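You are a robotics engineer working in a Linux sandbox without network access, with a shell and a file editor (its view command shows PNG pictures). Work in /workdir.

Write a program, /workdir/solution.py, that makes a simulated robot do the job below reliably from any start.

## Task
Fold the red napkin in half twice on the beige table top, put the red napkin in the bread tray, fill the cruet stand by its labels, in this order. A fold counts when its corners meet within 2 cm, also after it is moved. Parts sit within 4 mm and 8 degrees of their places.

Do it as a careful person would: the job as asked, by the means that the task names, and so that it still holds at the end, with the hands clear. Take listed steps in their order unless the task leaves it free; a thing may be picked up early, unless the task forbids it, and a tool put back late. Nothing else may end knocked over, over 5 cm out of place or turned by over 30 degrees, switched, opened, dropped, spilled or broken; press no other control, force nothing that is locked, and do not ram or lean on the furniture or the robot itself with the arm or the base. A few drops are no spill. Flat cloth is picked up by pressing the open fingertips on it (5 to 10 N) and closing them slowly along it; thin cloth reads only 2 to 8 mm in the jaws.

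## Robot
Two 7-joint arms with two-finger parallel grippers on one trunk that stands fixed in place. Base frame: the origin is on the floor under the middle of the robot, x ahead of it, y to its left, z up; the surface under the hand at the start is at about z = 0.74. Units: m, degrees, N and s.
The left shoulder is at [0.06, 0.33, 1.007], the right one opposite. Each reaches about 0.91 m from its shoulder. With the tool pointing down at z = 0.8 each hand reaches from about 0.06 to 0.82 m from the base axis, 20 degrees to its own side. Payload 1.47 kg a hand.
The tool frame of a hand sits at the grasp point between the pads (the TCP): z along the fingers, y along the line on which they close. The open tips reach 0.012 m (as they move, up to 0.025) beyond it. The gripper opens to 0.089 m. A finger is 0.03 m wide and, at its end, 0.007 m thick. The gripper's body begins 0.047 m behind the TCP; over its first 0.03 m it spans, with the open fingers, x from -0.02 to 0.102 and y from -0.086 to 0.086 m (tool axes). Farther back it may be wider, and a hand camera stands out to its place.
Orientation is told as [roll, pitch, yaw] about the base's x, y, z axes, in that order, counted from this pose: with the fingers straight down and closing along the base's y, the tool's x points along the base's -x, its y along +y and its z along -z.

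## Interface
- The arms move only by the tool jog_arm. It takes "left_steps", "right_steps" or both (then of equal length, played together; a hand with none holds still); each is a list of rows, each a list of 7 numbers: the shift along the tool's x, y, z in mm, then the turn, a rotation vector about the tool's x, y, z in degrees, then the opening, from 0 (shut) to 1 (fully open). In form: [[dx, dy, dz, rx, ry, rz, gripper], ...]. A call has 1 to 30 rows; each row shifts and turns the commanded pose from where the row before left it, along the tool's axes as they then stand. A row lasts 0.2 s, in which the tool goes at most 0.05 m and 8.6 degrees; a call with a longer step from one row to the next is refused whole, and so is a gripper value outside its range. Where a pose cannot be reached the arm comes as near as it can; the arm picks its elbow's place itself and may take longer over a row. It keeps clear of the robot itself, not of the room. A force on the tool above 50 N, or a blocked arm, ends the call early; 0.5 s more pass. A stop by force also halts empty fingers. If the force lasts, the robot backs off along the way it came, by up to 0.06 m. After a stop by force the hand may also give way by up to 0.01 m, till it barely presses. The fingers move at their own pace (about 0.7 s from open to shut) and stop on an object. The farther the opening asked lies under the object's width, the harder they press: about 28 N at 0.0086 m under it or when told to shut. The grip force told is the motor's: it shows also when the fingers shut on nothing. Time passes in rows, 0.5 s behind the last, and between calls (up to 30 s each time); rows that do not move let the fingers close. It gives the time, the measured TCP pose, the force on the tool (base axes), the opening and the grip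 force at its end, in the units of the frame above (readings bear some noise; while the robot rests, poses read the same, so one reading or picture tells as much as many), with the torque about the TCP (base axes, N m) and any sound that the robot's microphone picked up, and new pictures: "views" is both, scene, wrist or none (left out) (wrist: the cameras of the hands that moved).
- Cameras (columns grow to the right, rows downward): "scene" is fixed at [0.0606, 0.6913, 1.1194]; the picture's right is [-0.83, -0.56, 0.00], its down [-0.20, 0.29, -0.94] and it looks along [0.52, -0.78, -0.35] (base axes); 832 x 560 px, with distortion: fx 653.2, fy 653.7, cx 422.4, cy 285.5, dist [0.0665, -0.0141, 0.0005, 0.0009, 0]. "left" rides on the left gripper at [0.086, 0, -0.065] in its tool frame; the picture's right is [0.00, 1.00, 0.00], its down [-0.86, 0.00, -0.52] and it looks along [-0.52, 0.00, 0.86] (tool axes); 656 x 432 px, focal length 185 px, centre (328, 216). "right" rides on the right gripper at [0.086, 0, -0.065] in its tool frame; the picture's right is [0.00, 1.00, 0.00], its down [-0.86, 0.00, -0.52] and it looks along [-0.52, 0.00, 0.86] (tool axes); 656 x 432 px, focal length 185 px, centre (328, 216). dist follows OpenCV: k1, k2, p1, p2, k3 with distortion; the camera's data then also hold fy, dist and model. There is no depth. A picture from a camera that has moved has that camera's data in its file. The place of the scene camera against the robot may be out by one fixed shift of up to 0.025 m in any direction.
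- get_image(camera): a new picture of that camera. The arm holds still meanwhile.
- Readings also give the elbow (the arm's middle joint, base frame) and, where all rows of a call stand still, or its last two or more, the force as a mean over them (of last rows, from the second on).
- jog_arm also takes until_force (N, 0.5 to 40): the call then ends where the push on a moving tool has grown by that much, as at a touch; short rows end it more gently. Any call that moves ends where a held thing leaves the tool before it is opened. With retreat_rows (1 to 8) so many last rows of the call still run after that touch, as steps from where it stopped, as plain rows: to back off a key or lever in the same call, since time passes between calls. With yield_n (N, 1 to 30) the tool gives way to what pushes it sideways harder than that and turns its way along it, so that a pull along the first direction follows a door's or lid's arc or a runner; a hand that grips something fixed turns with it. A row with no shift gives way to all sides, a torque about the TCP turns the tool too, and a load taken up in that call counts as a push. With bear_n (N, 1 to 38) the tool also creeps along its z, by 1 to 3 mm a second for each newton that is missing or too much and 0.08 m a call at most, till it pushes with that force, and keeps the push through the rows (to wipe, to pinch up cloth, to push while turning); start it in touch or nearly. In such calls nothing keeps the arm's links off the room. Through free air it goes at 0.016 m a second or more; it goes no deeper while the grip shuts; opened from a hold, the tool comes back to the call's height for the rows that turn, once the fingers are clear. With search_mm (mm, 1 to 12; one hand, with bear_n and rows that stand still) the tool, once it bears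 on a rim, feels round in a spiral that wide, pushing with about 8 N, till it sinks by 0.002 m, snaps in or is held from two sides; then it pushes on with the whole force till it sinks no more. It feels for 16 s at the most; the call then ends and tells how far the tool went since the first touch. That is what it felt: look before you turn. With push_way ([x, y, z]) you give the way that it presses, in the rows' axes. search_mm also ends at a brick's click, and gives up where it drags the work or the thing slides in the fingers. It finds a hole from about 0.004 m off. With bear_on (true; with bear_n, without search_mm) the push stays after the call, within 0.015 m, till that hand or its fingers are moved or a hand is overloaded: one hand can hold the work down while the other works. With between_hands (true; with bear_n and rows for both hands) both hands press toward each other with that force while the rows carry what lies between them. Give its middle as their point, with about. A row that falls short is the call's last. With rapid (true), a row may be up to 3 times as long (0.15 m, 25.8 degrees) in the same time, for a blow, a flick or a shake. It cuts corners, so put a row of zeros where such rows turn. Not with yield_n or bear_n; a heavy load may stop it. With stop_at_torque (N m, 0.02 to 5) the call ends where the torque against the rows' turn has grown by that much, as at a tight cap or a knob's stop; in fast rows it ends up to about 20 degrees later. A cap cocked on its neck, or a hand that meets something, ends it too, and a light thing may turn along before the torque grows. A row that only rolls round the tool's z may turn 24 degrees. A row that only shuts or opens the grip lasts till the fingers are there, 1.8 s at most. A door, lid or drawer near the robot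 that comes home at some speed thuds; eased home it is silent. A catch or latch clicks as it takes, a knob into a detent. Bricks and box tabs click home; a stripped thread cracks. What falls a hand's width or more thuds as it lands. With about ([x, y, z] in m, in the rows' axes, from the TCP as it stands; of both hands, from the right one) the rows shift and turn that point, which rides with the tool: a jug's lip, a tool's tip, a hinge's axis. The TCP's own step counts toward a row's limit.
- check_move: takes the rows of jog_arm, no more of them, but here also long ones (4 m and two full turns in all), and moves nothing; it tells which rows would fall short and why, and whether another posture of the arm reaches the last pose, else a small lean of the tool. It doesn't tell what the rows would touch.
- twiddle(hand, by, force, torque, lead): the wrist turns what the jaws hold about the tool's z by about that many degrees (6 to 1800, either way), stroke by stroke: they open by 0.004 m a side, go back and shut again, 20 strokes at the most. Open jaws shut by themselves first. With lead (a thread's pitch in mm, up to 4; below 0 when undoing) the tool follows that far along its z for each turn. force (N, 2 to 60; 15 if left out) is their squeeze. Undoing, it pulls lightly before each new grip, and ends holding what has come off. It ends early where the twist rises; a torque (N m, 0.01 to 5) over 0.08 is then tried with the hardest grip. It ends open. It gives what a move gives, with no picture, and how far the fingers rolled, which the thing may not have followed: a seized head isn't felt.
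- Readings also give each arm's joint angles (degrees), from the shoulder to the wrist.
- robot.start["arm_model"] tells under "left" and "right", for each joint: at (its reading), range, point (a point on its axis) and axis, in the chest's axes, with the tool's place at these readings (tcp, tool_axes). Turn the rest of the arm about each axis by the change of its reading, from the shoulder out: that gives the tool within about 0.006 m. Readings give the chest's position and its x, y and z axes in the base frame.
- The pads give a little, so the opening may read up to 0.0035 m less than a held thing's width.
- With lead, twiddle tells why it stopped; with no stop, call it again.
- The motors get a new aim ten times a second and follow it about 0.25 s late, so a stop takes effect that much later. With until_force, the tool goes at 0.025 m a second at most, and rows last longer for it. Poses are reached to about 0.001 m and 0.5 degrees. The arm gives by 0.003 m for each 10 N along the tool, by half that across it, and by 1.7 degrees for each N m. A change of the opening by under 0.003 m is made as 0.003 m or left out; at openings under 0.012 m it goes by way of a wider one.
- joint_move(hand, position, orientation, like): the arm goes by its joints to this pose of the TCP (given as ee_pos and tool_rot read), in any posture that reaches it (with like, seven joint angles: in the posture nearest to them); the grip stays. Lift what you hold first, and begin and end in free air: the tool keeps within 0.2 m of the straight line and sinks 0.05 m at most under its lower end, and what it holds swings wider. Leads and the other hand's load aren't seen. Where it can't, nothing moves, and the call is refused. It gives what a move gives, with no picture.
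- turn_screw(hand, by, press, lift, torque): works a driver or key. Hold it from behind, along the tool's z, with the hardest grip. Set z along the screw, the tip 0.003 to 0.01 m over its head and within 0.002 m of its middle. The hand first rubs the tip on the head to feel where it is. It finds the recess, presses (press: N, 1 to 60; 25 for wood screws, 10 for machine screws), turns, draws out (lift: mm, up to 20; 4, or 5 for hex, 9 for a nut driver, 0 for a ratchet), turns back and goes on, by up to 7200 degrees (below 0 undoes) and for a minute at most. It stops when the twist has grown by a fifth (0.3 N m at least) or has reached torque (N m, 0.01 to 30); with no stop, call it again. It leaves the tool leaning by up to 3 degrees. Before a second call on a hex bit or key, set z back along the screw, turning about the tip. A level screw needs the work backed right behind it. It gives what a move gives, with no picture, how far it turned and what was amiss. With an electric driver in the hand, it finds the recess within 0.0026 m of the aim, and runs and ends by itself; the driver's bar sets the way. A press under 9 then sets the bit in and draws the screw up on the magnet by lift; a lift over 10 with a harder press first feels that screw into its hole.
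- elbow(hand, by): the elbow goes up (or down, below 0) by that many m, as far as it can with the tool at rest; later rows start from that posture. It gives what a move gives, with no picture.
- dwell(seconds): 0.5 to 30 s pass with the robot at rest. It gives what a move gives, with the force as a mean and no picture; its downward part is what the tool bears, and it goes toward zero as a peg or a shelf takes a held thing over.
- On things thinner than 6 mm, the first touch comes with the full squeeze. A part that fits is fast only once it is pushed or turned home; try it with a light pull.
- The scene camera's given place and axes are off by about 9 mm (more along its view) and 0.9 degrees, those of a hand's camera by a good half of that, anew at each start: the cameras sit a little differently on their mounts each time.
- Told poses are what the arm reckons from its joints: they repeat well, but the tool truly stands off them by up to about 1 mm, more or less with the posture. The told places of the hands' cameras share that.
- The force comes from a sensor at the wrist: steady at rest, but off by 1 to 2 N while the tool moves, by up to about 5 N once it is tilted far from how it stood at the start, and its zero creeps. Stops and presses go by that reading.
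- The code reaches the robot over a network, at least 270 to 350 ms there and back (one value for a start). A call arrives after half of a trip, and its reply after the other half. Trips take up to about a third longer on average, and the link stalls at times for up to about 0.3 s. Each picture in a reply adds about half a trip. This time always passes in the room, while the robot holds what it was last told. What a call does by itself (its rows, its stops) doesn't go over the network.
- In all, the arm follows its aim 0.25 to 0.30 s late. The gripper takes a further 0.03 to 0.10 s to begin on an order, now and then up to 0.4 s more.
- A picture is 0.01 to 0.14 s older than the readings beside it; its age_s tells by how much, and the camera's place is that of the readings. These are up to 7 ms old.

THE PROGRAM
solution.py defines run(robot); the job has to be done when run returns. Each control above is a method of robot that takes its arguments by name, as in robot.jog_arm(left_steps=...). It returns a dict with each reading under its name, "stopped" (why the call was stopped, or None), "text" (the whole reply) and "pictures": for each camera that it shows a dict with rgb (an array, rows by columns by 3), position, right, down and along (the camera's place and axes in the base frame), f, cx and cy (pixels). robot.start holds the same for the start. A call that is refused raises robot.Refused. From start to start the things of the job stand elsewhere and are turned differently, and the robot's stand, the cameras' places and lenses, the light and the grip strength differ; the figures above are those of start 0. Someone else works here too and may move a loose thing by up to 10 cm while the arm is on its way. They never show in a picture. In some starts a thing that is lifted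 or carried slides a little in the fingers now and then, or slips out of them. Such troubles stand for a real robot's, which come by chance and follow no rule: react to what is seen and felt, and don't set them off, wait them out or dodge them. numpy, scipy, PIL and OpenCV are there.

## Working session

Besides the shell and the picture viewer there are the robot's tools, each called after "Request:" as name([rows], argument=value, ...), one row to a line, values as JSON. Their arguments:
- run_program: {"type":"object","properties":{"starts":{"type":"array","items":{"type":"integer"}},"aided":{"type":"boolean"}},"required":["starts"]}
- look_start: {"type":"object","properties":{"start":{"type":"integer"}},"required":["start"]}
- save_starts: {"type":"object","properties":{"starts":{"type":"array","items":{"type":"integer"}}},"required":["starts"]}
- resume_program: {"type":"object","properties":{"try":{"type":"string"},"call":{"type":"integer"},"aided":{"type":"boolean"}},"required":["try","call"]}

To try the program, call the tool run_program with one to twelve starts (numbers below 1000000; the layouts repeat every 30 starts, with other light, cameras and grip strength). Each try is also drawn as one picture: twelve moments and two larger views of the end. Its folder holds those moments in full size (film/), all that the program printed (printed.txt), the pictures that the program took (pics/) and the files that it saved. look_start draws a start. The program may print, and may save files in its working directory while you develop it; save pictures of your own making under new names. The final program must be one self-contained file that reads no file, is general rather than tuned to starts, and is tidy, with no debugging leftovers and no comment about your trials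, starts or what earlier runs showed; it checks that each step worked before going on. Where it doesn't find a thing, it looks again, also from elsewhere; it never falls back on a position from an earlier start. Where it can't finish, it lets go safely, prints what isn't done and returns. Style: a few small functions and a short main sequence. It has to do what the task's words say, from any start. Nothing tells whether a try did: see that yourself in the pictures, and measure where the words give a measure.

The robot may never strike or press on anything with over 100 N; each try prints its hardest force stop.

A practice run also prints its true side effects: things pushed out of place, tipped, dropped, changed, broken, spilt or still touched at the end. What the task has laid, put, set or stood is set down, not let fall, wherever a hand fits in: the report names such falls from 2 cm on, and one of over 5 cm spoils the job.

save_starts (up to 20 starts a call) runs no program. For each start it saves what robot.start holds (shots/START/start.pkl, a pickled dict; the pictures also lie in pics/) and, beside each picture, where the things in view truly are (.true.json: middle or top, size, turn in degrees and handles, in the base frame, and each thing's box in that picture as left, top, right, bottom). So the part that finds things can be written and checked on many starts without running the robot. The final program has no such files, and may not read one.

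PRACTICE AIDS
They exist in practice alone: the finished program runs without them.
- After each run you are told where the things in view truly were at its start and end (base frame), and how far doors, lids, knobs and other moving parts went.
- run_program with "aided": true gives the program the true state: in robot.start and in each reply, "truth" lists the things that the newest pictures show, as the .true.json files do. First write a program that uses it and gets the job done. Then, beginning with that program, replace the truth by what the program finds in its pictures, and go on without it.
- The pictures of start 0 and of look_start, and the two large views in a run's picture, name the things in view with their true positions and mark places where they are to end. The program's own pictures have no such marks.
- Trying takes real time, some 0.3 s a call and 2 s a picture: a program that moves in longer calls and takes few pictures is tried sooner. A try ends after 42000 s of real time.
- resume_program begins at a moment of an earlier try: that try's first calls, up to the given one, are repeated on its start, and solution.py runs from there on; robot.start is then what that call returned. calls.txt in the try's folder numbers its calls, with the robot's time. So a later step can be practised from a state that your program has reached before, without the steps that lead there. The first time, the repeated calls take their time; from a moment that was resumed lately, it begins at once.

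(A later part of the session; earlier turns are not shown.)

```bash
cd /workdir && cat src/f_cloth.py | head -330
```

```text
# ---------------------------------------------------------------- handling cloth
# A hold is (offset, spin, lean): a hand's place, spin and lean along the line that the hands share.

PINCH_WIDTH, PINCH_Z, BLUNT = 0.04, 0.767, 0.008
STILL, LEFT_SHOULDER, CHANCE = vec(0, 0), vec(0.06, 0.33), np.random.default_rng(0)


def hold_poses(rig, holds, place, z, line, roll=0):
    """The hands' poses for these holds; with roll, the fingers lean towards the right of the line."""
    along, across = heading(line), heading(line - 90)
    return {hand: rig.arms[hand].in_reach(vec(place + offset * along, z, line + spin, lean * along + roll * across))
            for hand, (offset, spin, lean) in holds.items()}


def widened(holds, by):
    return {hand: (offset + by / 2 * np.sign(offset), spin, lean) for hand, (offset, spin, lean) in holds.items()}


def hand_spin(arm, at, axis, turn, goal):
    """A spin along this axis that leaves the wrist room to turn on by turn on its way to goal."""
    outward = bearing(np.array([at, goal]) - arm.shoulder[:2])
    spins = wrap(axis + vec(0, 180), outward[0])
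    strain = np.maximum(np.abs(spins - outward[0]), np.abs(spins + turn - outward[1]))
    return spins[(np.maximum(strain, 160) - arm.sign * np.sin(np.radians(spins + turn))).argmin()]


def room_to_pinch(scene, pose, stroke=STILL):
    """Whether both fingertips would rest on the table there, not too near the robot and clear of all else."""
    on_table = abs(tool_axes(pose)[2, 1]) < 0.08 and pose[0] > scene.table[0] - 0.36 and pose[1] < scene.table[1] + 0.345
    places = pose[:3] + np.array([vec(STILL, -0.005), vec(stroke, -0.005)])
    if not on_table or pose[0] < 0.24 or norm(places[:, :2] - LEFT_SHOULDER).min() < 0.243:
        return False
    return room_for(*hand_balls(places, tool_axes(pose), PINCH_WIDTH), scene.obstacles()).min() > 0.003


def arms_apart(rig, poses):
    """Whether the hands have room side by side, and their forearms too with the elbows a little out."""
    (left, radii), (right, _) = (arm.balls(arm.inverse(poses[hand][None], 0)[0], PINCH_WIDTH) for hand, arm in rig.arms.items())
    radii = np.minimum(radii, 0.047)
    return (norm(left[0, :, None] - right[0]) - radii[:, None] - radii).min() > 0.02


def can_pinch(rig, scene, poses):
    return all(room_to_pinch(scene, pose) for pose in poses.values()) and arms_apart(rig, poses)


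def touch_down(rig, poses, opening):
    """Bring the fingertips from above to just over the table; rises again if something is in the way."""
    stopped = rig.move({hand: [dict(to=pose + (0, 0, 0.08, 0, 0, 0), opening=opening), dict(to=pose, rows=3)]
                        for hand, pose in poses.items()}, step=0.048)
    if stopped:
        rig.move({hand: dict(by=(0, 0, 0.06)) for hand in poses})
    return not stopped


def pinch(rig, poses, outward=STILL, force=7):
    """Pinch up the cloth at each hand's pose and lift it a little; lets go again unless all hands hold some.

    At an edge that faces outward the inner finger stands still, so that the rest of the cloth stays put.
    """
    if not touch_down(rig, poses, PINCH_WIDTH):
        return False
    for _ in range(3):
        if (gap := max(map(rig.width, poses))) > 0.015:
            rig.opening.update(dict.fromkeys(poses, gap))
            shut = dict(opening=0, by=vec(outward * (0.003 - gap / 2), 0), rows=gap / (0.004 if outward.any() else 0.007))
            rig.move({hand: [dict(rows=5), shut] for hand in poses}, bear_n=force)
    rig.move({hand: dict(by=(0, 0, 0.02)) for hand in poses})
    peek(rig, 'pinched')
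    if holds_cloth(rig, poses):
        return True
    rig.move({hand: dict(z=pose[2] + 0.004) for hand, pose in poses.items()})
    let_go(rig, poses, outward, PINCH_WIDTH + 0.005)
    return False


def holds_cloth(rig, hands):
    return all(0.0006 < rig.width(hand) < 0.02 for hand in hands)


def let_go(rig, hands, way=None, opening=PINCH_WIDTH):
    """Open the fingers and rise. Given a way, one finger holds the cloth down and the other strokes it flat that way."""
    if way is None:
        rig.move({hand: dict(opening=opening, rows=3) for hand in hands})
    else:
        stroke = dict(opening=opening, by=vec(way * (opening / 2 - 0.002), -1.3 * opening ** 2), rows=opening / 0.006)
        rig.move({hand: [dict(rows=5), stroke] for hand in hands}, bear_n=7)
    rig.rise(hands, PINCH_Z + 0.072)


def sweep_up(rig, pose, outward, depth, rise, least):
    """Grip all layers at an edge with the left hand; lets go again unless its jaws then read at least least.

    The inner finger stands at the pose, this deep inside the edge; the outer one, lower by rise, sweeps in over the table.
    """
    start, gaps = vec(0.7 * depth * outward, 0, 0, 0, 0), np.linspace(depth + 0.005, 0, 14)
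    pose, slopes = rig.arms["left"].in_reach(pose + start) - start, np.minimum(rise / (gaps + 0.007), 0.2)
    shifts = np.c_[np.outer(FINGERTIP * slopes + gaps / 2, outward), (gaps / 2 + 0.007) * slopes - 1.3 * gaps ** 2,
                   0 * gaps, -np.outer(np.degrees(slopes), outward)]
    if not touch_down(rig, {"left": pose + shifts[0] + (0, 0, 0.004, 0, 0, 0)}, gaps[0]):
        return False
    steps = [dict(by=step[:3], lean=pose[4:] + shift[4:], opening=gap)
             for step, shift, gap in zip(np.diff(shifts, axis=0), shifts[1:], gaps[1:])]
    rig.move({"left": [dict(rows=6), *steps, dict(rows=2)]}, bear_n=10)
    rig.move({"left": dict(opening=0)})
    peek(rig, 'swept', 'left')
    if least < rig.width("left") < 0.02:
        return True
    let_go(rig, ["left"], outward, depth)
    return False


def draw_taut(rig, holds, line, longest):
    """Part the hands until the hanging cloth is taut between them; returns the holds for that width."""
    def span():
        return norm(rig.pose("left")[:2] - rig.pose("right")[:2])

    rig.move({"right": dict(by=vec((span() - longest) * heading(line), 0))}, until_force=2.5, step=0.002)
    log('  taut', round(2 * holds["left"][0], 4), round(span(), 4), round(longest, 4))
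    return widened(holds, span() - 0.003 - 2 * holds["left"][0])


def carry(rig, holds, stops, roll=0):
    """Take the held cloth through (place, height, line, rows) stops."""
    poses = [(hold_poses(rig, holds, place, z, line, roll), rows) for place, z, line, rows in stops]
    return rig.move({hand: [dict(to=pose[hand], rows=rows) for pose, rows in poses] for hand in holds}, step=0.048)


def hoist(rig, holds, lines, place, z):
    """Lift the held cloth clear and bring it to hang over a place, turning it from one line to the other."""
    here = np.mean([rig.pose(hand)[:2] for hand in holds], 0)
    return carry(rig, holds, [(here + share * (place - here), z - 0.1 * (1 - share) * (z > 1), np.interp(share, (0, 1), lines), 3)
                              for share in (0.1, 0.6, 1, 1)])


def lay(rig, holds, lines, end, side, length):
    """Lift cloth that will hang by this length and lay it down as far as end.

    The hands move to the right of their line, or with side -1 to its left. If they are held up, the left goes on alone.
    """
    way, touch, line = side * heading(lines[1] - 90), TABLE_Z + 0.002 + length, lines[1]
    start, low = end - (length - 0.01) * way, PINCH_Z + 0.002
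    landing = [(start + 0.02 * way, touch - 0.012, line, 3), (end - 0.015 * way, low + 0.016, line, length / 0.026), (end, low, line, 2)]
    if (hoist(rig, holds, lines, start - 0.03 * way, touch + 0.03) or carry(rig, holds, landing)) and rig.pose("left")[2] > 0.82:
        log('HELD UP')
        rig.move({"right": [dict(opening=PINCH_WIDTH, rows=3), dict(by=(0, -0.12, 0.03))]}, step=0.02)
        middle = (start + end) / 2 + (0, 0.06)
        rig.move({"left": [dict(to=middle, z=1.1), dict(to=rig.arms["left"].in_reach(vec(middle, low + 0.01, rig.pose("left")[3], 0, 0)))]})
    peek(rig, 'laid')


# ---------------------------------------------------------------- spreading the napkin

def hem_spots(napkin, first, last, way, depth=0.021):
    """Choices of (place, outward) for pinching near both ends of a straight stretch of outline, and the way inward."""
    along = unit(napkin.at(last) - napkin.at(first))
    inward = depth * way * left_of(along)
    return [[(napkin.at(end + side * way * slide) + inward, -side * along) for slide in (7, 14, 21, 28)]
            for end, side in ((first, 1), (last, -1))], inward


def lifting_pairs(napkin, free_side, turn):
    """Pairs of places that may be neighbouring corners, as (merit, choices, inward or None).

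    What hung lowest, towards free_side, is the surest; with turn, the right edge comes first.
    """
    angles, free = napkin.angles(12), free_side * (napkin.outline - napkin.outline.mean(0))[:, 0]
    for pair in map(list, itertools.combinations(napkin.tips(), 2)):
        tips = napkin.outline[pair]
        outward = [unit(napkin.at(tip) - (napkin.at(tip - 12) + napkin.at(tip + 12)) / 2) for tip in pair]
        merit = (np.interp(norm(tips[0] - tips[1]), (0, SIDE, 0.34, 0.5), (0, 0.48, 0.48, 0)) + 2 * free[pair].max()
                 - 0.0015 * np.maximum(angles[pair] - 90, 0).sum())
        yield (merit - (napkin.area > 0.7),
               [[(tip - depth * out, out) for depth in (0.019, 0.03, 0.045)] for tip, out in zip(tips, outward)], None)
    for tip, way in itertools.product(napkin.tips(), (-1, 1) if free_side else ()):
        count = napkin.straight_run(tip, way)
        pair = [tip, min((tip + way * np.arange(max(count - 20, 0), count + 1)) % len(angles), key=lambda i: angles[i])]
        length, blunt = norm(napkin.at(pair[0]) - napkin.at(pair[1])), np.minimum(np.abs(angles[pair] - 90), 60)
        if length > 0.17:
            yield (0.3 + 1.5 * length + np.sort(free[pair]) @ (0.3, 2) - blunt @ (0.002, 0.001), *hem_spots(napkin, *pair, way))
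    if napkin.area > (0.74 if list(napkin.square())[1].max() < 0.015 else 0.85):
        ends, flaws = norm(napkin.corners()[:, None] - napkin.outline).argmin(1), napkin.flaws()
        for side, liking in enumerate((0.03 if turn else -0.007, 0.008 * free_side, -0.1, -0.008 * free_side)):
            yield 2 + liking - flaws[side], *hem_spots(napkin, *ends[[side, side - 3]], 1)


def plan_pinches(rig, scene, choices):
    """Poses for both hands at the first free choices, the line between them, and the holds along it."""
    spots = [next(((at, out) for at, out in end if room_to_pinch(scene, vec(at, PINCH_Z, bearing(out), 0, 0))), None)
             for end in choices]
    if None in spots:
        return None
    spots.sort(key=lambda spot: -spot[0] @ (0.2, 1))
    across = spots[0][0] - spots[1][0]
    line, poses, holds = wrap(bearing(across), 90), {}, {}
    for (hand, arm), (at, out) in zip(rig.arms.items(), spots):
        turn, offset = wrap(90 * arm.sign - bearing(out), 90 - line), arm.sign * (norm(across) / 2 + 0.003)
        spin = hand_spin(arm, at, bearing(out), turn, scene.spread + (-0.15, offset))
        poses[hand], holds[hand] = arm.in_reach(vec(at, PINCH_Z, spin, 0, 0)), (offset, spin + turn - 90, 0)
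    if can_pinch(rig, scene, poses) and arms_apart(rig, hold_poses(rig, holds, scene.spread, 1, 90)):
        return poses, line, holds
    return None


def lay_out(rig, scene, holds, line, free_side):
    """Lay the napkin, held by a hem, flat with its free edge far from the robot (1) or near it (-1)."""
    lay(rig, holds, (line, 90), scene.spread - (0.124 * free_side, 0), -free_side, SIDE - 0.02)
    let_go(rig, holds, vec(-free_side, 0))
    return free_side


def shake_out(rig, scene, poses, line, holds, inward, face):
    """Lift the napkin by two places and lay it out, with face -1 the other side up; returns the side of its free edge."""
    log('pair', inward is not None, False, poses['left'].round(2), poses['right'].round(2))
    if not pinch(rig, poses, STILL if inward is None else -unit(inward)):
        return None
    if inward is not None:
        return lay_out(rig, scene, holds, line, face * np.sign(heading(line - 90) @ inward))
    middle = scene.spread
    carry(rig, widened(holds, 0.04), [(middle + (0, 0.04), 1.0, 90, 1)])
    rig.move({"right": dict(to=vec(middle[0], rig.pose("left")[1] - 0.37))}, until_force=2.5)
    span = min(rig.pose("left")[1] - rig.pose("right")[1] - 0.01, 0.3)
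    lay(rig, widened(holds, span - 2 * holds["left"][0]), (90, 90), middle - (0.11, 0), -1, 0.25)
    let_go(rig, holds)
    return 1


def draw_out(rig, scene, pose, length=0.24):
    """Lift the napkin with the left hand alone, to hang by about this length, and lay it in the open."""
    rig.rest("right")
    if pinch(rig, {"left": pose}):
        lay(rig, {"left": (0, pose[3] - 90, 0)}, (90, 90), scene.spread + (-0.07, 0.03), -1, length)
        let_go(rig, ["left"])
    gather(rig, scene.spread)
    return 1


def fetch(rig, scene, napkin):
    """Draw out a napkin that two hands cannot get at."""
    log('pair F F')
    spots = napkin.outline[::5] + 0.025 * left_of(unit(np.roll(napkin.outline, -3, 0) - np.roll(napkin.outline, 3, 0)))[::5]
    for spot, spin in itertools.product(sorted(spots, key=lambda spot: norm(spot - scene.spread + (0.1, -0.1))), (0, 45, -45, 90)):
        if room_to_pinch(scene, vec(spot, PINCH_Z, spin, 0, 0)):
            if room_to_pinch(scene, pose := rig.arms["left"].in_reach(vec(spot, PINCH_Z, spin, 0, 0))):
                return draw_out(rig, scene, pose)
    raise Failed("the napkin cannot be reached")


def shake_open(rig, scene, napkin, ways):
    """Lift the folded napkin by the corner at its open sides, which face these ways, so that it falls open."""
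    pose = rig.arms["left"].in_reach(vec(napkin.corner(ways.sum(0)) - 0.03 * ways.sum(0), PINCH_Z + 0.006, 0, 0, 0))
    if room_to_pinch(scene, pose):
        draw_out(rig, scene, pose, 0.33)


def take_out(rig, scene, towards=STILL):
    """Lift the napkin out of the tray by its top layer, as far towards a corner as there is room, so that it falls open."""
    rig.rest("right")
    rig.travel("left", vec(scene.tray[:2] + (0, 0.03), 0.95, scene.tray[2], 0, 0))
    rig.move({"left": dict(opening=OPEN)})
    spots = scene.tray[:2] + grid(*[np.linspace(-0.045, 0.045, 7)] * 2) @ heading(scene.tray[2] + vec(0, 90))
    view = rig.look("left")
    red = view.sample(redness(view), at_height(spots[:, None] + 0.02 * heading(vec(0, 90, 180, 270)), TABLE_Z + 0.01)) > 0.25
    if red.any():
        spot = spots[(red.sum(1) + spots @ towards - 0.3 * norm(spots - scene.tray[:2])).argmax()]
        draw_out(rig, scene, rig.arms["left"].in_reach(vec(spot, PINCH_Z + 0.012, scene.tray[2], 0, 0)), 0.33)
    gather(rig, scene.spread)


def recover(rig, scene):
    """See the napkin on the table; if it is not there, look in the tray and take it out."""
    for _ in range(4):
        napkin = look_at_napkin(rig, scene.spread)
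        if napkin and (distance_to(at_height(napkin.outline, TABLE_Z), [tray_box(scene.tray)]) > 0).mean() > 0.3:
            return napkin
        take_out(rig, scene)
    raise Failed("the napkin is not to be seen on the table")


def smooth(rig, scene, napkin):
    """Stroke crumpled corners flat, outwards; tells whether there were any."""
    (square, lacking), stroked = napkin.square(), False
    for corner, missing in zip(square, lacking):
        out = unit(corner - square.mean(0))
        hand, start = HANDS[int(out[1] < 0)], corner - max(0.06, 2 * missing + 0.02) * out
        arm = rig.arms[hand]
        pose = arm.in_reach(vec(start, PINCH_Z, wrap(bearing(out) + 90, bearing(start - arm.shoulder[:2]), 180), 0, 0))
        if BLUNT < missing < 0.04 and room_to_pinch(scene, pose, 0.055 * out):
            log('SMOOTH', hand, round(missing, 3), pose.round(2))
            if touch_down(rig, {hand: pose}, 0.004):
                let_go(rig, [hand], out, 0.075)
            rig.move({hand: dict(to=lookouts(rig, scene.spread)[hand], opening=OPEN)})
            stroked = True
    return stroked


def sound_hem(rig, scene, napkin):
    """The ends of a hem that is fit for the first fold, or None."""
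    for side in (3, 1, 0) if napkin.area > 0.9 else ():
        ends = napkin.corners()[[side, side - 3]]
        if napkin.flaws()[side] < 0.012 * slack(rig) and can_pinch(rig, scene, hem_holds(rig, ends)[0]):
            return ends
    return None


def spread(rig, scene, facing, setbacks):
    """Work the napkin open until it lies flat; returns the ends of a hem to fold it by.

    If it is doubled, facing is the way that its hems face. After a setback in the first fold its corners
    are smoothed, and after every second one it is laid out anew.
    """
    free_side, best, flawed, misses, fresh = 0, 0, 0, 0, setbacks % 2 or not setbacks
    while rig.reading["time"] < 1.3 * PATIENCE:
        released = np.array([rig.pose(hand)[:2] for hand in HANDS])
        napkin = recover(rig, scene)
        if napkin.area > 0.85 and (setbacks or flawed and sound_hem(rig, scene, napkin) is None) and smooth(rig, scene, napkin):
            napkin = recover(rig, scene)
        if fresh and (ends := sound_hem(rig, scene, napkin)) is not None:
            return ends
        stuck, best = napkin.area < min(best + 0.03, 0.8), max(best, napkin.area)
        flawed += napkin.area > 0.85

        def liking(pair):
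            again = all(norm(released - choices[0][0]).min() < 0.045 for choices in pair[1])
            return pair[0] + 0.08 * stuck * CHANCE.normal() - 0.3 * (again and napkin.area < 0.8)

        pairs = sorted(lifting_pairs(napkin, free_side, flawed % 3 == 0), key=liking, reverse=True)
        if facing is not None:
```

```bash
cd /workdir && cat src/f_cloth.py | tail -n +331
```

```text
            ends = [(napkin.outline @ (facing + side * left_of(facing))).argmax() for side in (-1, 1)]
            pairs, facing = [(0, *hem_spots(napkin, *ends, 1, 0.04))] + pairs, None
        plan = next(((*plan, inward) for _, choices, inward in pairs if (plan := plan_pinches(rig, scene, choices))), None)
        face = -1 if napkin.area > 0.9 and flawed % 4 == 3 else 1
        side = shake_out(rig, scene, *plan, face) if plan and misses < 2 else fetch(rig, scene, napkin)
        free_side, misses, fresh = (side, 0, True) if side else (free_side, misses + 1, fresh)
    raise Failed("the napkin could not be laid flat and folded in time")


# ---------------------------------------------------------------- folding the napkin

FOLD_LINE, FLAP = 25, 0.036
HEM_LEAD, MIDDLE_LEAD = 0.004, 0.0045  # the layer that ends lowest comes out short, so each fold gives it a little more
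DRAPING = [(-0.01, 0.289, 2), (0.06, 0.267, 3), (0.2, 0.141, 7), (0.195, 0.108, 2), (0.14, 0.085, 4)]
LANDING = [(0.24, 0.14, 3), (0.195, 0.122, 3), (0.1, 0.095, 6), (0.015, 0.022, 6), (0, 0.005, 2)]


def hem_place(table, way):
    """Where the middle of the hems is to lie, facing this way, for the doubled napkin to be on the table and in reach."""
    return table + ((-0.194, min(0.27, 0.343 - table[1])) if way[1] > 0 else (-0.139, np.clip(0.145 - table[1], 0.085, 0.12)))


def edge_holds(rig, ends, depth, inset, leans=None):
    """Poses, line and holds for the hands near both ends of an edge (given anticlockwise), this deep inside it.

    With leans the hands stand back to back, as they have to at a short edge.
    """
    left, right = sorted(ends, key=lambda end: -end @ (0.2, 1))
    line, holds = wrap(bearing(left - right), 90), {}
    for (hand, arm), lean in zip(rig.arms.items(), leans or (0, 0)):
        holds[hand] = (arm.sign * (norm(left - right) / 2 - inset), 90 * arm.sign - 90 if leans else 0, lean)
    place = ends.mean(0) + depth * left_of(unit(ends[1] - ends[0]))
    return hold_poses(rig, holds, place, PINCH_Z, line), line, holds


def hem_holds(rig, ends):
    return edge_holds(rig, ends, 0.024, 0.014)


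def edge_facing(napkin, way):
    """The ends of the napkin's edge that faces this way, anticlockwise, and the way that it truly faces."""
    ends = np.array([napkin.corner(way + side * left_of(way)) for side in (-1, 1)])
    return ends, -left_of(unit(ends[1] - ends[0]))


def free_corners(rig, place, way):
    """The two corners that lie ahead of the hands, each as its own hand sees it, and how much the blunter one lacks."""
    found, missing = [], 0
    for hand in HANDS:
        if not (napkin := Napkin([rig.look(hand)], place)):
            return None, SIDE
        where = way + unit(rig.pose(hand)[:2] - place), (napkin.outline - place) @ way > 0.045
        found.append(napkin.corner(*where))
        missing = max(missing, napkin.square_corner(*where)[1])
    return np.array(found), missing


def line_up(rig, holds, place, line, side):
    """Lower the held edge by steps, following the edge under it as that shifts; returns the place and line it ends at.

    The fingers lean outward on the way down, so that the flap beyond them is not tucked under.
    """
    for height in (0.02, 0.01, 0.01, 0.01):
        carry(rig, holds, [(place, PINCH_Z + height, line, 5)], 18 * side)
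        way = side * heading(line - 90)
        rig.robot.tag = f'laid{height}'
        left, right = (overhang(rig.look(hand), place + (offset - 0.015 * np.sign(offset)) * heading(line) + FLAP * way, way)
                       for hand, (offset, _, _) in holds.items())
        log('  overhang', round(left, 4), round(right, 4), place, round(line, 2)); nap('lineup')
        place, line = place + (left + right) / 2 * way, line - side * np.degrees((left - right) / (2 * holds["left"][0] + 0.03))
        if height < 0.02 and max(left, right) < 0.009:
            break
    carry(rig, holds, [(place, PINCH_Z + 0.004, line, 3)])
    return place, line


def drape(rig, holds, line, way, edge):
    """Lift the napkin, held by a hem, and lay its lower half down, to end at this place and face this way.

    Returns the holds and the free corners; no corners if the cloth slips or they will not lie smooth and square.
    """
    hoist(rig, holds, (line, FOLD_LINE), edge + 0.025 * way, PINCH_Z + SIDE)
    if not holds_cloth(rig, holds):
        return holds, None
    holds = draw_taut(rig, holds, FOLD_LINE, 2.06 * holds["left"][0] + 0.006)
    carry(rig, holds, [(edge - back * way, PINCH_Z + height, FOLD_LINE, rows) for back, height, rows in DRAPING])
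    rig.robot.tag = 'half'
    targets, missing = free_corners(rig, edge - 0.14 * way, way)
    if targets is None or not holds_cloth(rig, holds):
        return holds, None
    log('targets', 0, targets.round(3).tolist(), 'span', round(norm(targets[0] - targets[1]), 3), (targets - edge) @ way, 'missing', round(missing, 4)); nap('half')
    missing += max(0, 0.325 - norm(targets[0] - targets[1]))
    return holds, targets if max(missing / 0.02, np.ptp(targets @ way) / 0.04) < slack(rig) else None


def close_fold(rig, holds, targets, side):
    """Set the held corners down on these free ones and stroke them flat; returns the way that the hems face."""
    line = np.clip(bearing(targets[0] - targets[1]), FOLD_LINE - 8, FOLD_LINE + 8)
    place = targets.mean(0) - (FLAP + 0.005) * side * heading(line - 90) - HEM_LEAD * heading(line)
    place, line = line_up(rig, holds, place, line, side)
    way = side * heading(line - 90)
    let_go(rig, holds, way)
    if touch_down(rig, hold_poses(rig, widened(holds, -0.022), place - 0.004 * way, PINCH_Z + 0.002, line), 0.004):
        let_go(rig, holds, way, 0.052)
    return way


def first_fold(rig, scene, ends):
    """Fold the flat napkin in half by the hem with these ends; returns the way that the hems then face, or None."""
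    (poses, line, holds), outward = hem_holds(rig, ends), -left_of(unit(ends[1] - ends[0]))
    log('pair', True, False, poses['left'].round(2), poses['right'].round(2))
    if not pinch(rig, poses, outward):
        return None
    side = np.sign(heading(line - 90) @ outward)
    way = side * heading(FOLD_LINE - 90)
    holds, targets = drape(rig, holds, line, way, hem_place(scene.table, way))
    if targets is None:
        log('F1 abort')
        lay_out(rig, scene, holds, FOLD_LINE, 1 if scene.table[0] > 0.585 else -1)
        return None
    return close_fold(rig, holds, targets, side)


def hem_gap(rig, hem_way):
    """How far apart the corners lie after the first fold, at the worse end; each hand looks at the end below it."""
    rig.move({hand: dict(by=vec(0.03 * hem_way, 0), opening=0.004) for hand in HANDS})
    middle, gaps = (rig.pose("left") + rig.pose("right"))[:2] / 2, []
    for hand in HANDS:
        rig.robot.tag = 'hems'
        view, ways = rig.look(hand), np.array([unit(rig.pose(hand)[:2] - middle), hem_way])
        if not (napkin := Napkin([view], middle)):
            return SIDE
        corners = open_corner(view, napkin, ways, TABLE_Z + 0.002, 0.5, 0.053)
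        gaps.append(norm(corners[:, None] - corners).max())
        log('HEMGAP', hand, round(1000 * gaps[-1]), ((corners - corners[-1]) @ ways.T * 1000).round().tolist()); state('hem', ways)
    return max(gaps)


def middle_line(napkin, hem_way):
    """Both ends of the line that halves the doubled napkin; the end at the hem comes last."""
    hem_way = unit(edge_facing(napkin, hem_way)[1] - edge_facing(napkin, -hem_way)[1])
    along, depths = heading(wrap(bearing(hem_way) + 90, 0, 180)), napkin.outline @ hem_way
    hem = napkin.outline[depths > depths.max() - 0.045] @ along
    return napkin.crossings(((hem.min() + hem.max()) / 2 + MIDDLE_LEAD) * along, hem_way)


def lopsided(view, middle, along, hem_way):
    """By how much the near half of a napkin held at its middle outreaches the far half, along the hem and across it."""
    offsets = grid(np.arange(-0.18, 0.18, 0.001), np.arange(0, 0.13, 0.001))
    points = at_height(middle + offsets @ [along, hem_way], TABLE_Z + 0.003)
    red = view.sample(cv2.erode(redness(view), np.ones((2, 2))), points) > 0.25
    near, far = offsets[np.where(red[:, None], offsets @ [[-0.5, 0.5], [1, 1]], -1).argmax(0)]
    return vec(-near[0] - far[0], near[1] - far[1])


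def pinch_middle(rig, scene, hem_way):
    """Pinch up both layers of the doubled napkin, so that its halves are alike; returns the holds and their line, or None."""
    hem_hand = HANDS[int(hem_way[1] < 0)]
    leans = (-13, 6) if hem_hand == "left" else (-3, 13)
    napkin = look_at_napkin(rig, scene.spread)
    if not 0.43 < napkin.area < 0.58:
        return None
    ends = middle_line(napkin, hem_way)
    hem_way, poses = unit(ends[1] - ends[0]), edge_holds(rig, ends, 0, 0.019, leans)[0]
    rig.move({hand: [dict(to=pose, by=(0, 0, 0.08)), dict(by=(0, 0, -0.04))] for hand, pose in poses.items()})
    rig.robot.tag = 'hover'
    ends[1] += np.clip(overhang(rig.look(hem_hand), ends[1], hem_way), -0.008, 0.008) * hem_way
    poses, line, holds = edge_holds(rig, ends, 0, 0.019, leans)
    log('MID', hem_hand, ends.round(4).tolist(), {h: p.round(4).tolist() for h, p in poses.items()}); state('pre', np.array([heading(line - 90), hem_way]))
    if not pinch(rig, poses, STILL, 10):
        return None
    rig.move({hand: dict(by=(0, 0, 0.025)) for hand in holds})
    rig.robot.tag = 'mid'
    view = rig.look(hem_hand)
    uneven = norm(lopsided(view, ends.mean(0), heading(line - 90), hem_way) - (MIDDLE_LEAD, 0.001))
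    log('LOPSIDED', *(1000 * lopsided(view, ends.mean(0), heading(line - 90), hem_way)).round().astype(int), round(1000 * overhang(view, ends[1] - 0.01 * hem_way, hem_way))); state('mid')
    if uneven < 0.014 * slack(rig) and overhang(view, ends[1] - 0.01 * hem_way, hem_way) < 0.005:
        return holds, line
    rig.move({hand: dict(z=pose[2] + 0.004) for hand, pose in poses.items()})
    let_go(rig, poses)
    return None


def second_fold(rig, scene, holds, line):
    """Lift the doubled napkin, held along its middle, so that its halves hang together, and draw them out on the table.

    Returns the folded napkin's middle and the way that its open end faces.
    """
    lines = line, np.interp(scene.table[0], (0.56, 0.71), (115, 90))
    line, along, end = lines[1], heading(lines[1] - 90), scene.table + (max(-0.295, 0.33 - scene.table[0]), 0.13)
    hoist(rig, holds, lines, end + 0.255 * along, PINCH_Z + 0.175)
    WAYS[0] = np.array([along, left_of(along) * np.sign(left_of(along) @ WAYS[0][1])])
    carry(rig, holds, [(end + ahead * along, PINCH_Z + height, line, rows) for ahead, height, rows in LANDING])
    let_go(rig, holds, -along, 0.045)
    state('free')
    rig.rise(HANDS, 0.92)
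    rig.rest("right")
    return end + 0.06 * along, along


def inspect(rig, scene, middle, ways, in_tray=False):
    """Look closely with the left hand at the folded napkin's open corner; returns it and how far apart its corners lie."""
    place, z = middle + (0.015, 0.1) @ ways, TABLE_Z + 0.003 + 0.004 * in_tray
    spin = wrap(bearing(ways[0]), bearing(place - LEFT_SHOULDER))
    poses = [rig.arms["left"].in_reach(vec(place, height, spin, 0, 0)) for height in (0.82, 0.85, 0.88)]
    pose = next((p for p in poses if room_for(*hand_balls(p[:3], tool_axes(p), OPEN), scene.obstacles()) > 0.008), poses[-1])
    rig.move({"left": [dict(to=poses[-1], opening=OPEN), dict(to=pose)]})
    rig.robot.tag = 'inspect'
    view = rig.look("left")
    rig.rise(["left"], 0.9)
    napkin = Napkin([view], middle, z)
    if not napkin.quartered():
        log('GAP', 320, napkin.area); state('seen', ways)
        return napkin, SIDE
    ways = turned_by(ways, wrap(bearing(napkin.diagonals()[0]) + 45 - bearing(ways[0]), 0, 90))
    corners = open_corner(view, napkin, ways, z, 0.2, 0.034 if in_tray else 0.053)
    log('GAP', round(1000 * norm(corners[:, None] - corners).max()), ((corners - corners[-1]) @ ways.T * 1000).round().tolist(), round(napkin.area, 3)); state('seen', ways)
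    return napkin, norm(corners[:, None] - corners).max()


# ---------------------------------------------------------------- moving the folded napkin

FOLD_DEPTH, ALONE = 0.052, {"left": (0, 0, 0)}
OVER_RIM = [(0.1, 0.08, 6), (0.18, 0.08, 6), (0.25, 0.04, 6), (0.29, 0.02, 4), (0.29, 0.01, 2)]  # ahead, height, rows


def slide(rig, start, end, turn):
    """Press on the napkin's middle, and slide and turn it on the table."""
    arm = rig.arms["left"]
    spin = bearing(start - arm.shoulder[:2]) + 45 - turn / 2
    if touch_down(rig, {"left": arm.in_reach(vec(start, PINCH_Z - 0.002, spin, 0, 0))}, 0.08):
        rig.move({"left": [dict(rows=5), dict(by=vec(end - start, 0), spin=spin + turn)]}, step=0.015, bear_n=6)
        rig.move({"left": dict(by=(0, 0, 0.07), rows=3)})


def grip_fold(rig, middle, way, rise, least):
    """Find the folded napkin anew, and grip all layers at the edge that faces this way; tells whether that worked."""
    rig.travel("left", vec(middle + 0.05 * way, 0.98, 0, 0, 0))
    rig.move({"left": dict(opening=OPEN)})
    rig.robot.tag = 'slid'
    napkin = Napkin([rig.look("left")], middle)
    state('slid')
    if not napkin.quartered():
        return False
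    ends, outward = edge_facing(napkin, way)
    place = napkin.crossings(ends.mean(0), outward)[1] - FOLD_DEPTH * outward
    pose = rig.arms["left"].in_reach(vec(place, TABLE_Z + FINGERTIP, bearing(outward) + 90, 0, 0))
    return sweep_up(rig, pose, outward, FOLD_DEPTH, rise, least)


def draw_into_tray(rig, scene, napkin, ways):
    """Slide the folded napkin up to the tray, grip its second fold and draw it over the rim.

    Returns the ways that its open sides then face, or None if it could not be gripped.
    """
    way, corners = heading(scene.tray[2] - 90), napkin.corners()
    start, facing = scene.tray[:2] - 0.25 * way, max(left_of(unit(corners - np.roll(corners, -1, 0))), key=lambda out: -out @ ways[0])
    slide(rig, corners.mean(0), start, wrap(bearing(way) - bearing(facing)))
    if not any(grip_fold(rig, start, way, *grip) for grip in ((0.003, 0.004), (0.0015, 0.004), (0.0015, 0.0006))):
        return None
    state('tgrip')
    carry(rig, ALONE, [(start + ahead * way, PINCH_Z + height, bearing(way) + 90, rows) for ahead, height, rows in OVER_RIM])
    state('laid')
    let_go(rig, ALONE, way)
    return turned_by(ways, bearing(-way) - bearing(ways[0]))


def look_at_tray(rig, scene):
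    """Find the tray anew, from before it and if need be from above it."""
    for ahead in (0.16, 0.03):
        rig.travel("left", vec(scene.tray[:2] + (0, ahead), 0.98, 0, 0, 0))
        rig.move({"left": dict(opening=OPEN)})
        rig.robot.tag = 'tray'
        tray, fit = find_tray([rig.look("left")], scene.tray, (0.12, 0.12, 27))
        log('tray', scene.tray, tray, round(fit, 2), TRUTH.get('bread tray', {}).get('centre'))
        if fit > 0.5:
            scene.tray = tray
            return
    raise Failed("the bread tray is not in sight")


def lies_in(tray, napkin):
    return bool(napkin) and np.abs((napkin.outline - tray[:2]) @ heading(tray[2] + vec(0, 90)).T).max() < 0.12


def put_in_tray(rig, scene, napkin, ways):
    """Draw the folded napkin over the tray's rim; returns how far apart its corners then lie.

    If they do not meet, or it does not lie within the tray, takes it out again and returns None.
    """
    look_at_tray(rig, scene)
    if (ways := draw_into_tray(rig, scene, napkin, ways)) is None:
        return None
    napkin, gap = inspect(rig, scene, scene.tray[:2], ways, in_tray=True)
    if gap < CORNER_GAP * slack(rig) and lies_in(scene.tray, napkin):
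        log('DONE x', round(1000 * gap), rig.reading['time'])
        return gap
    take_out(rig, scene, ways.sum(0))
    return None
```

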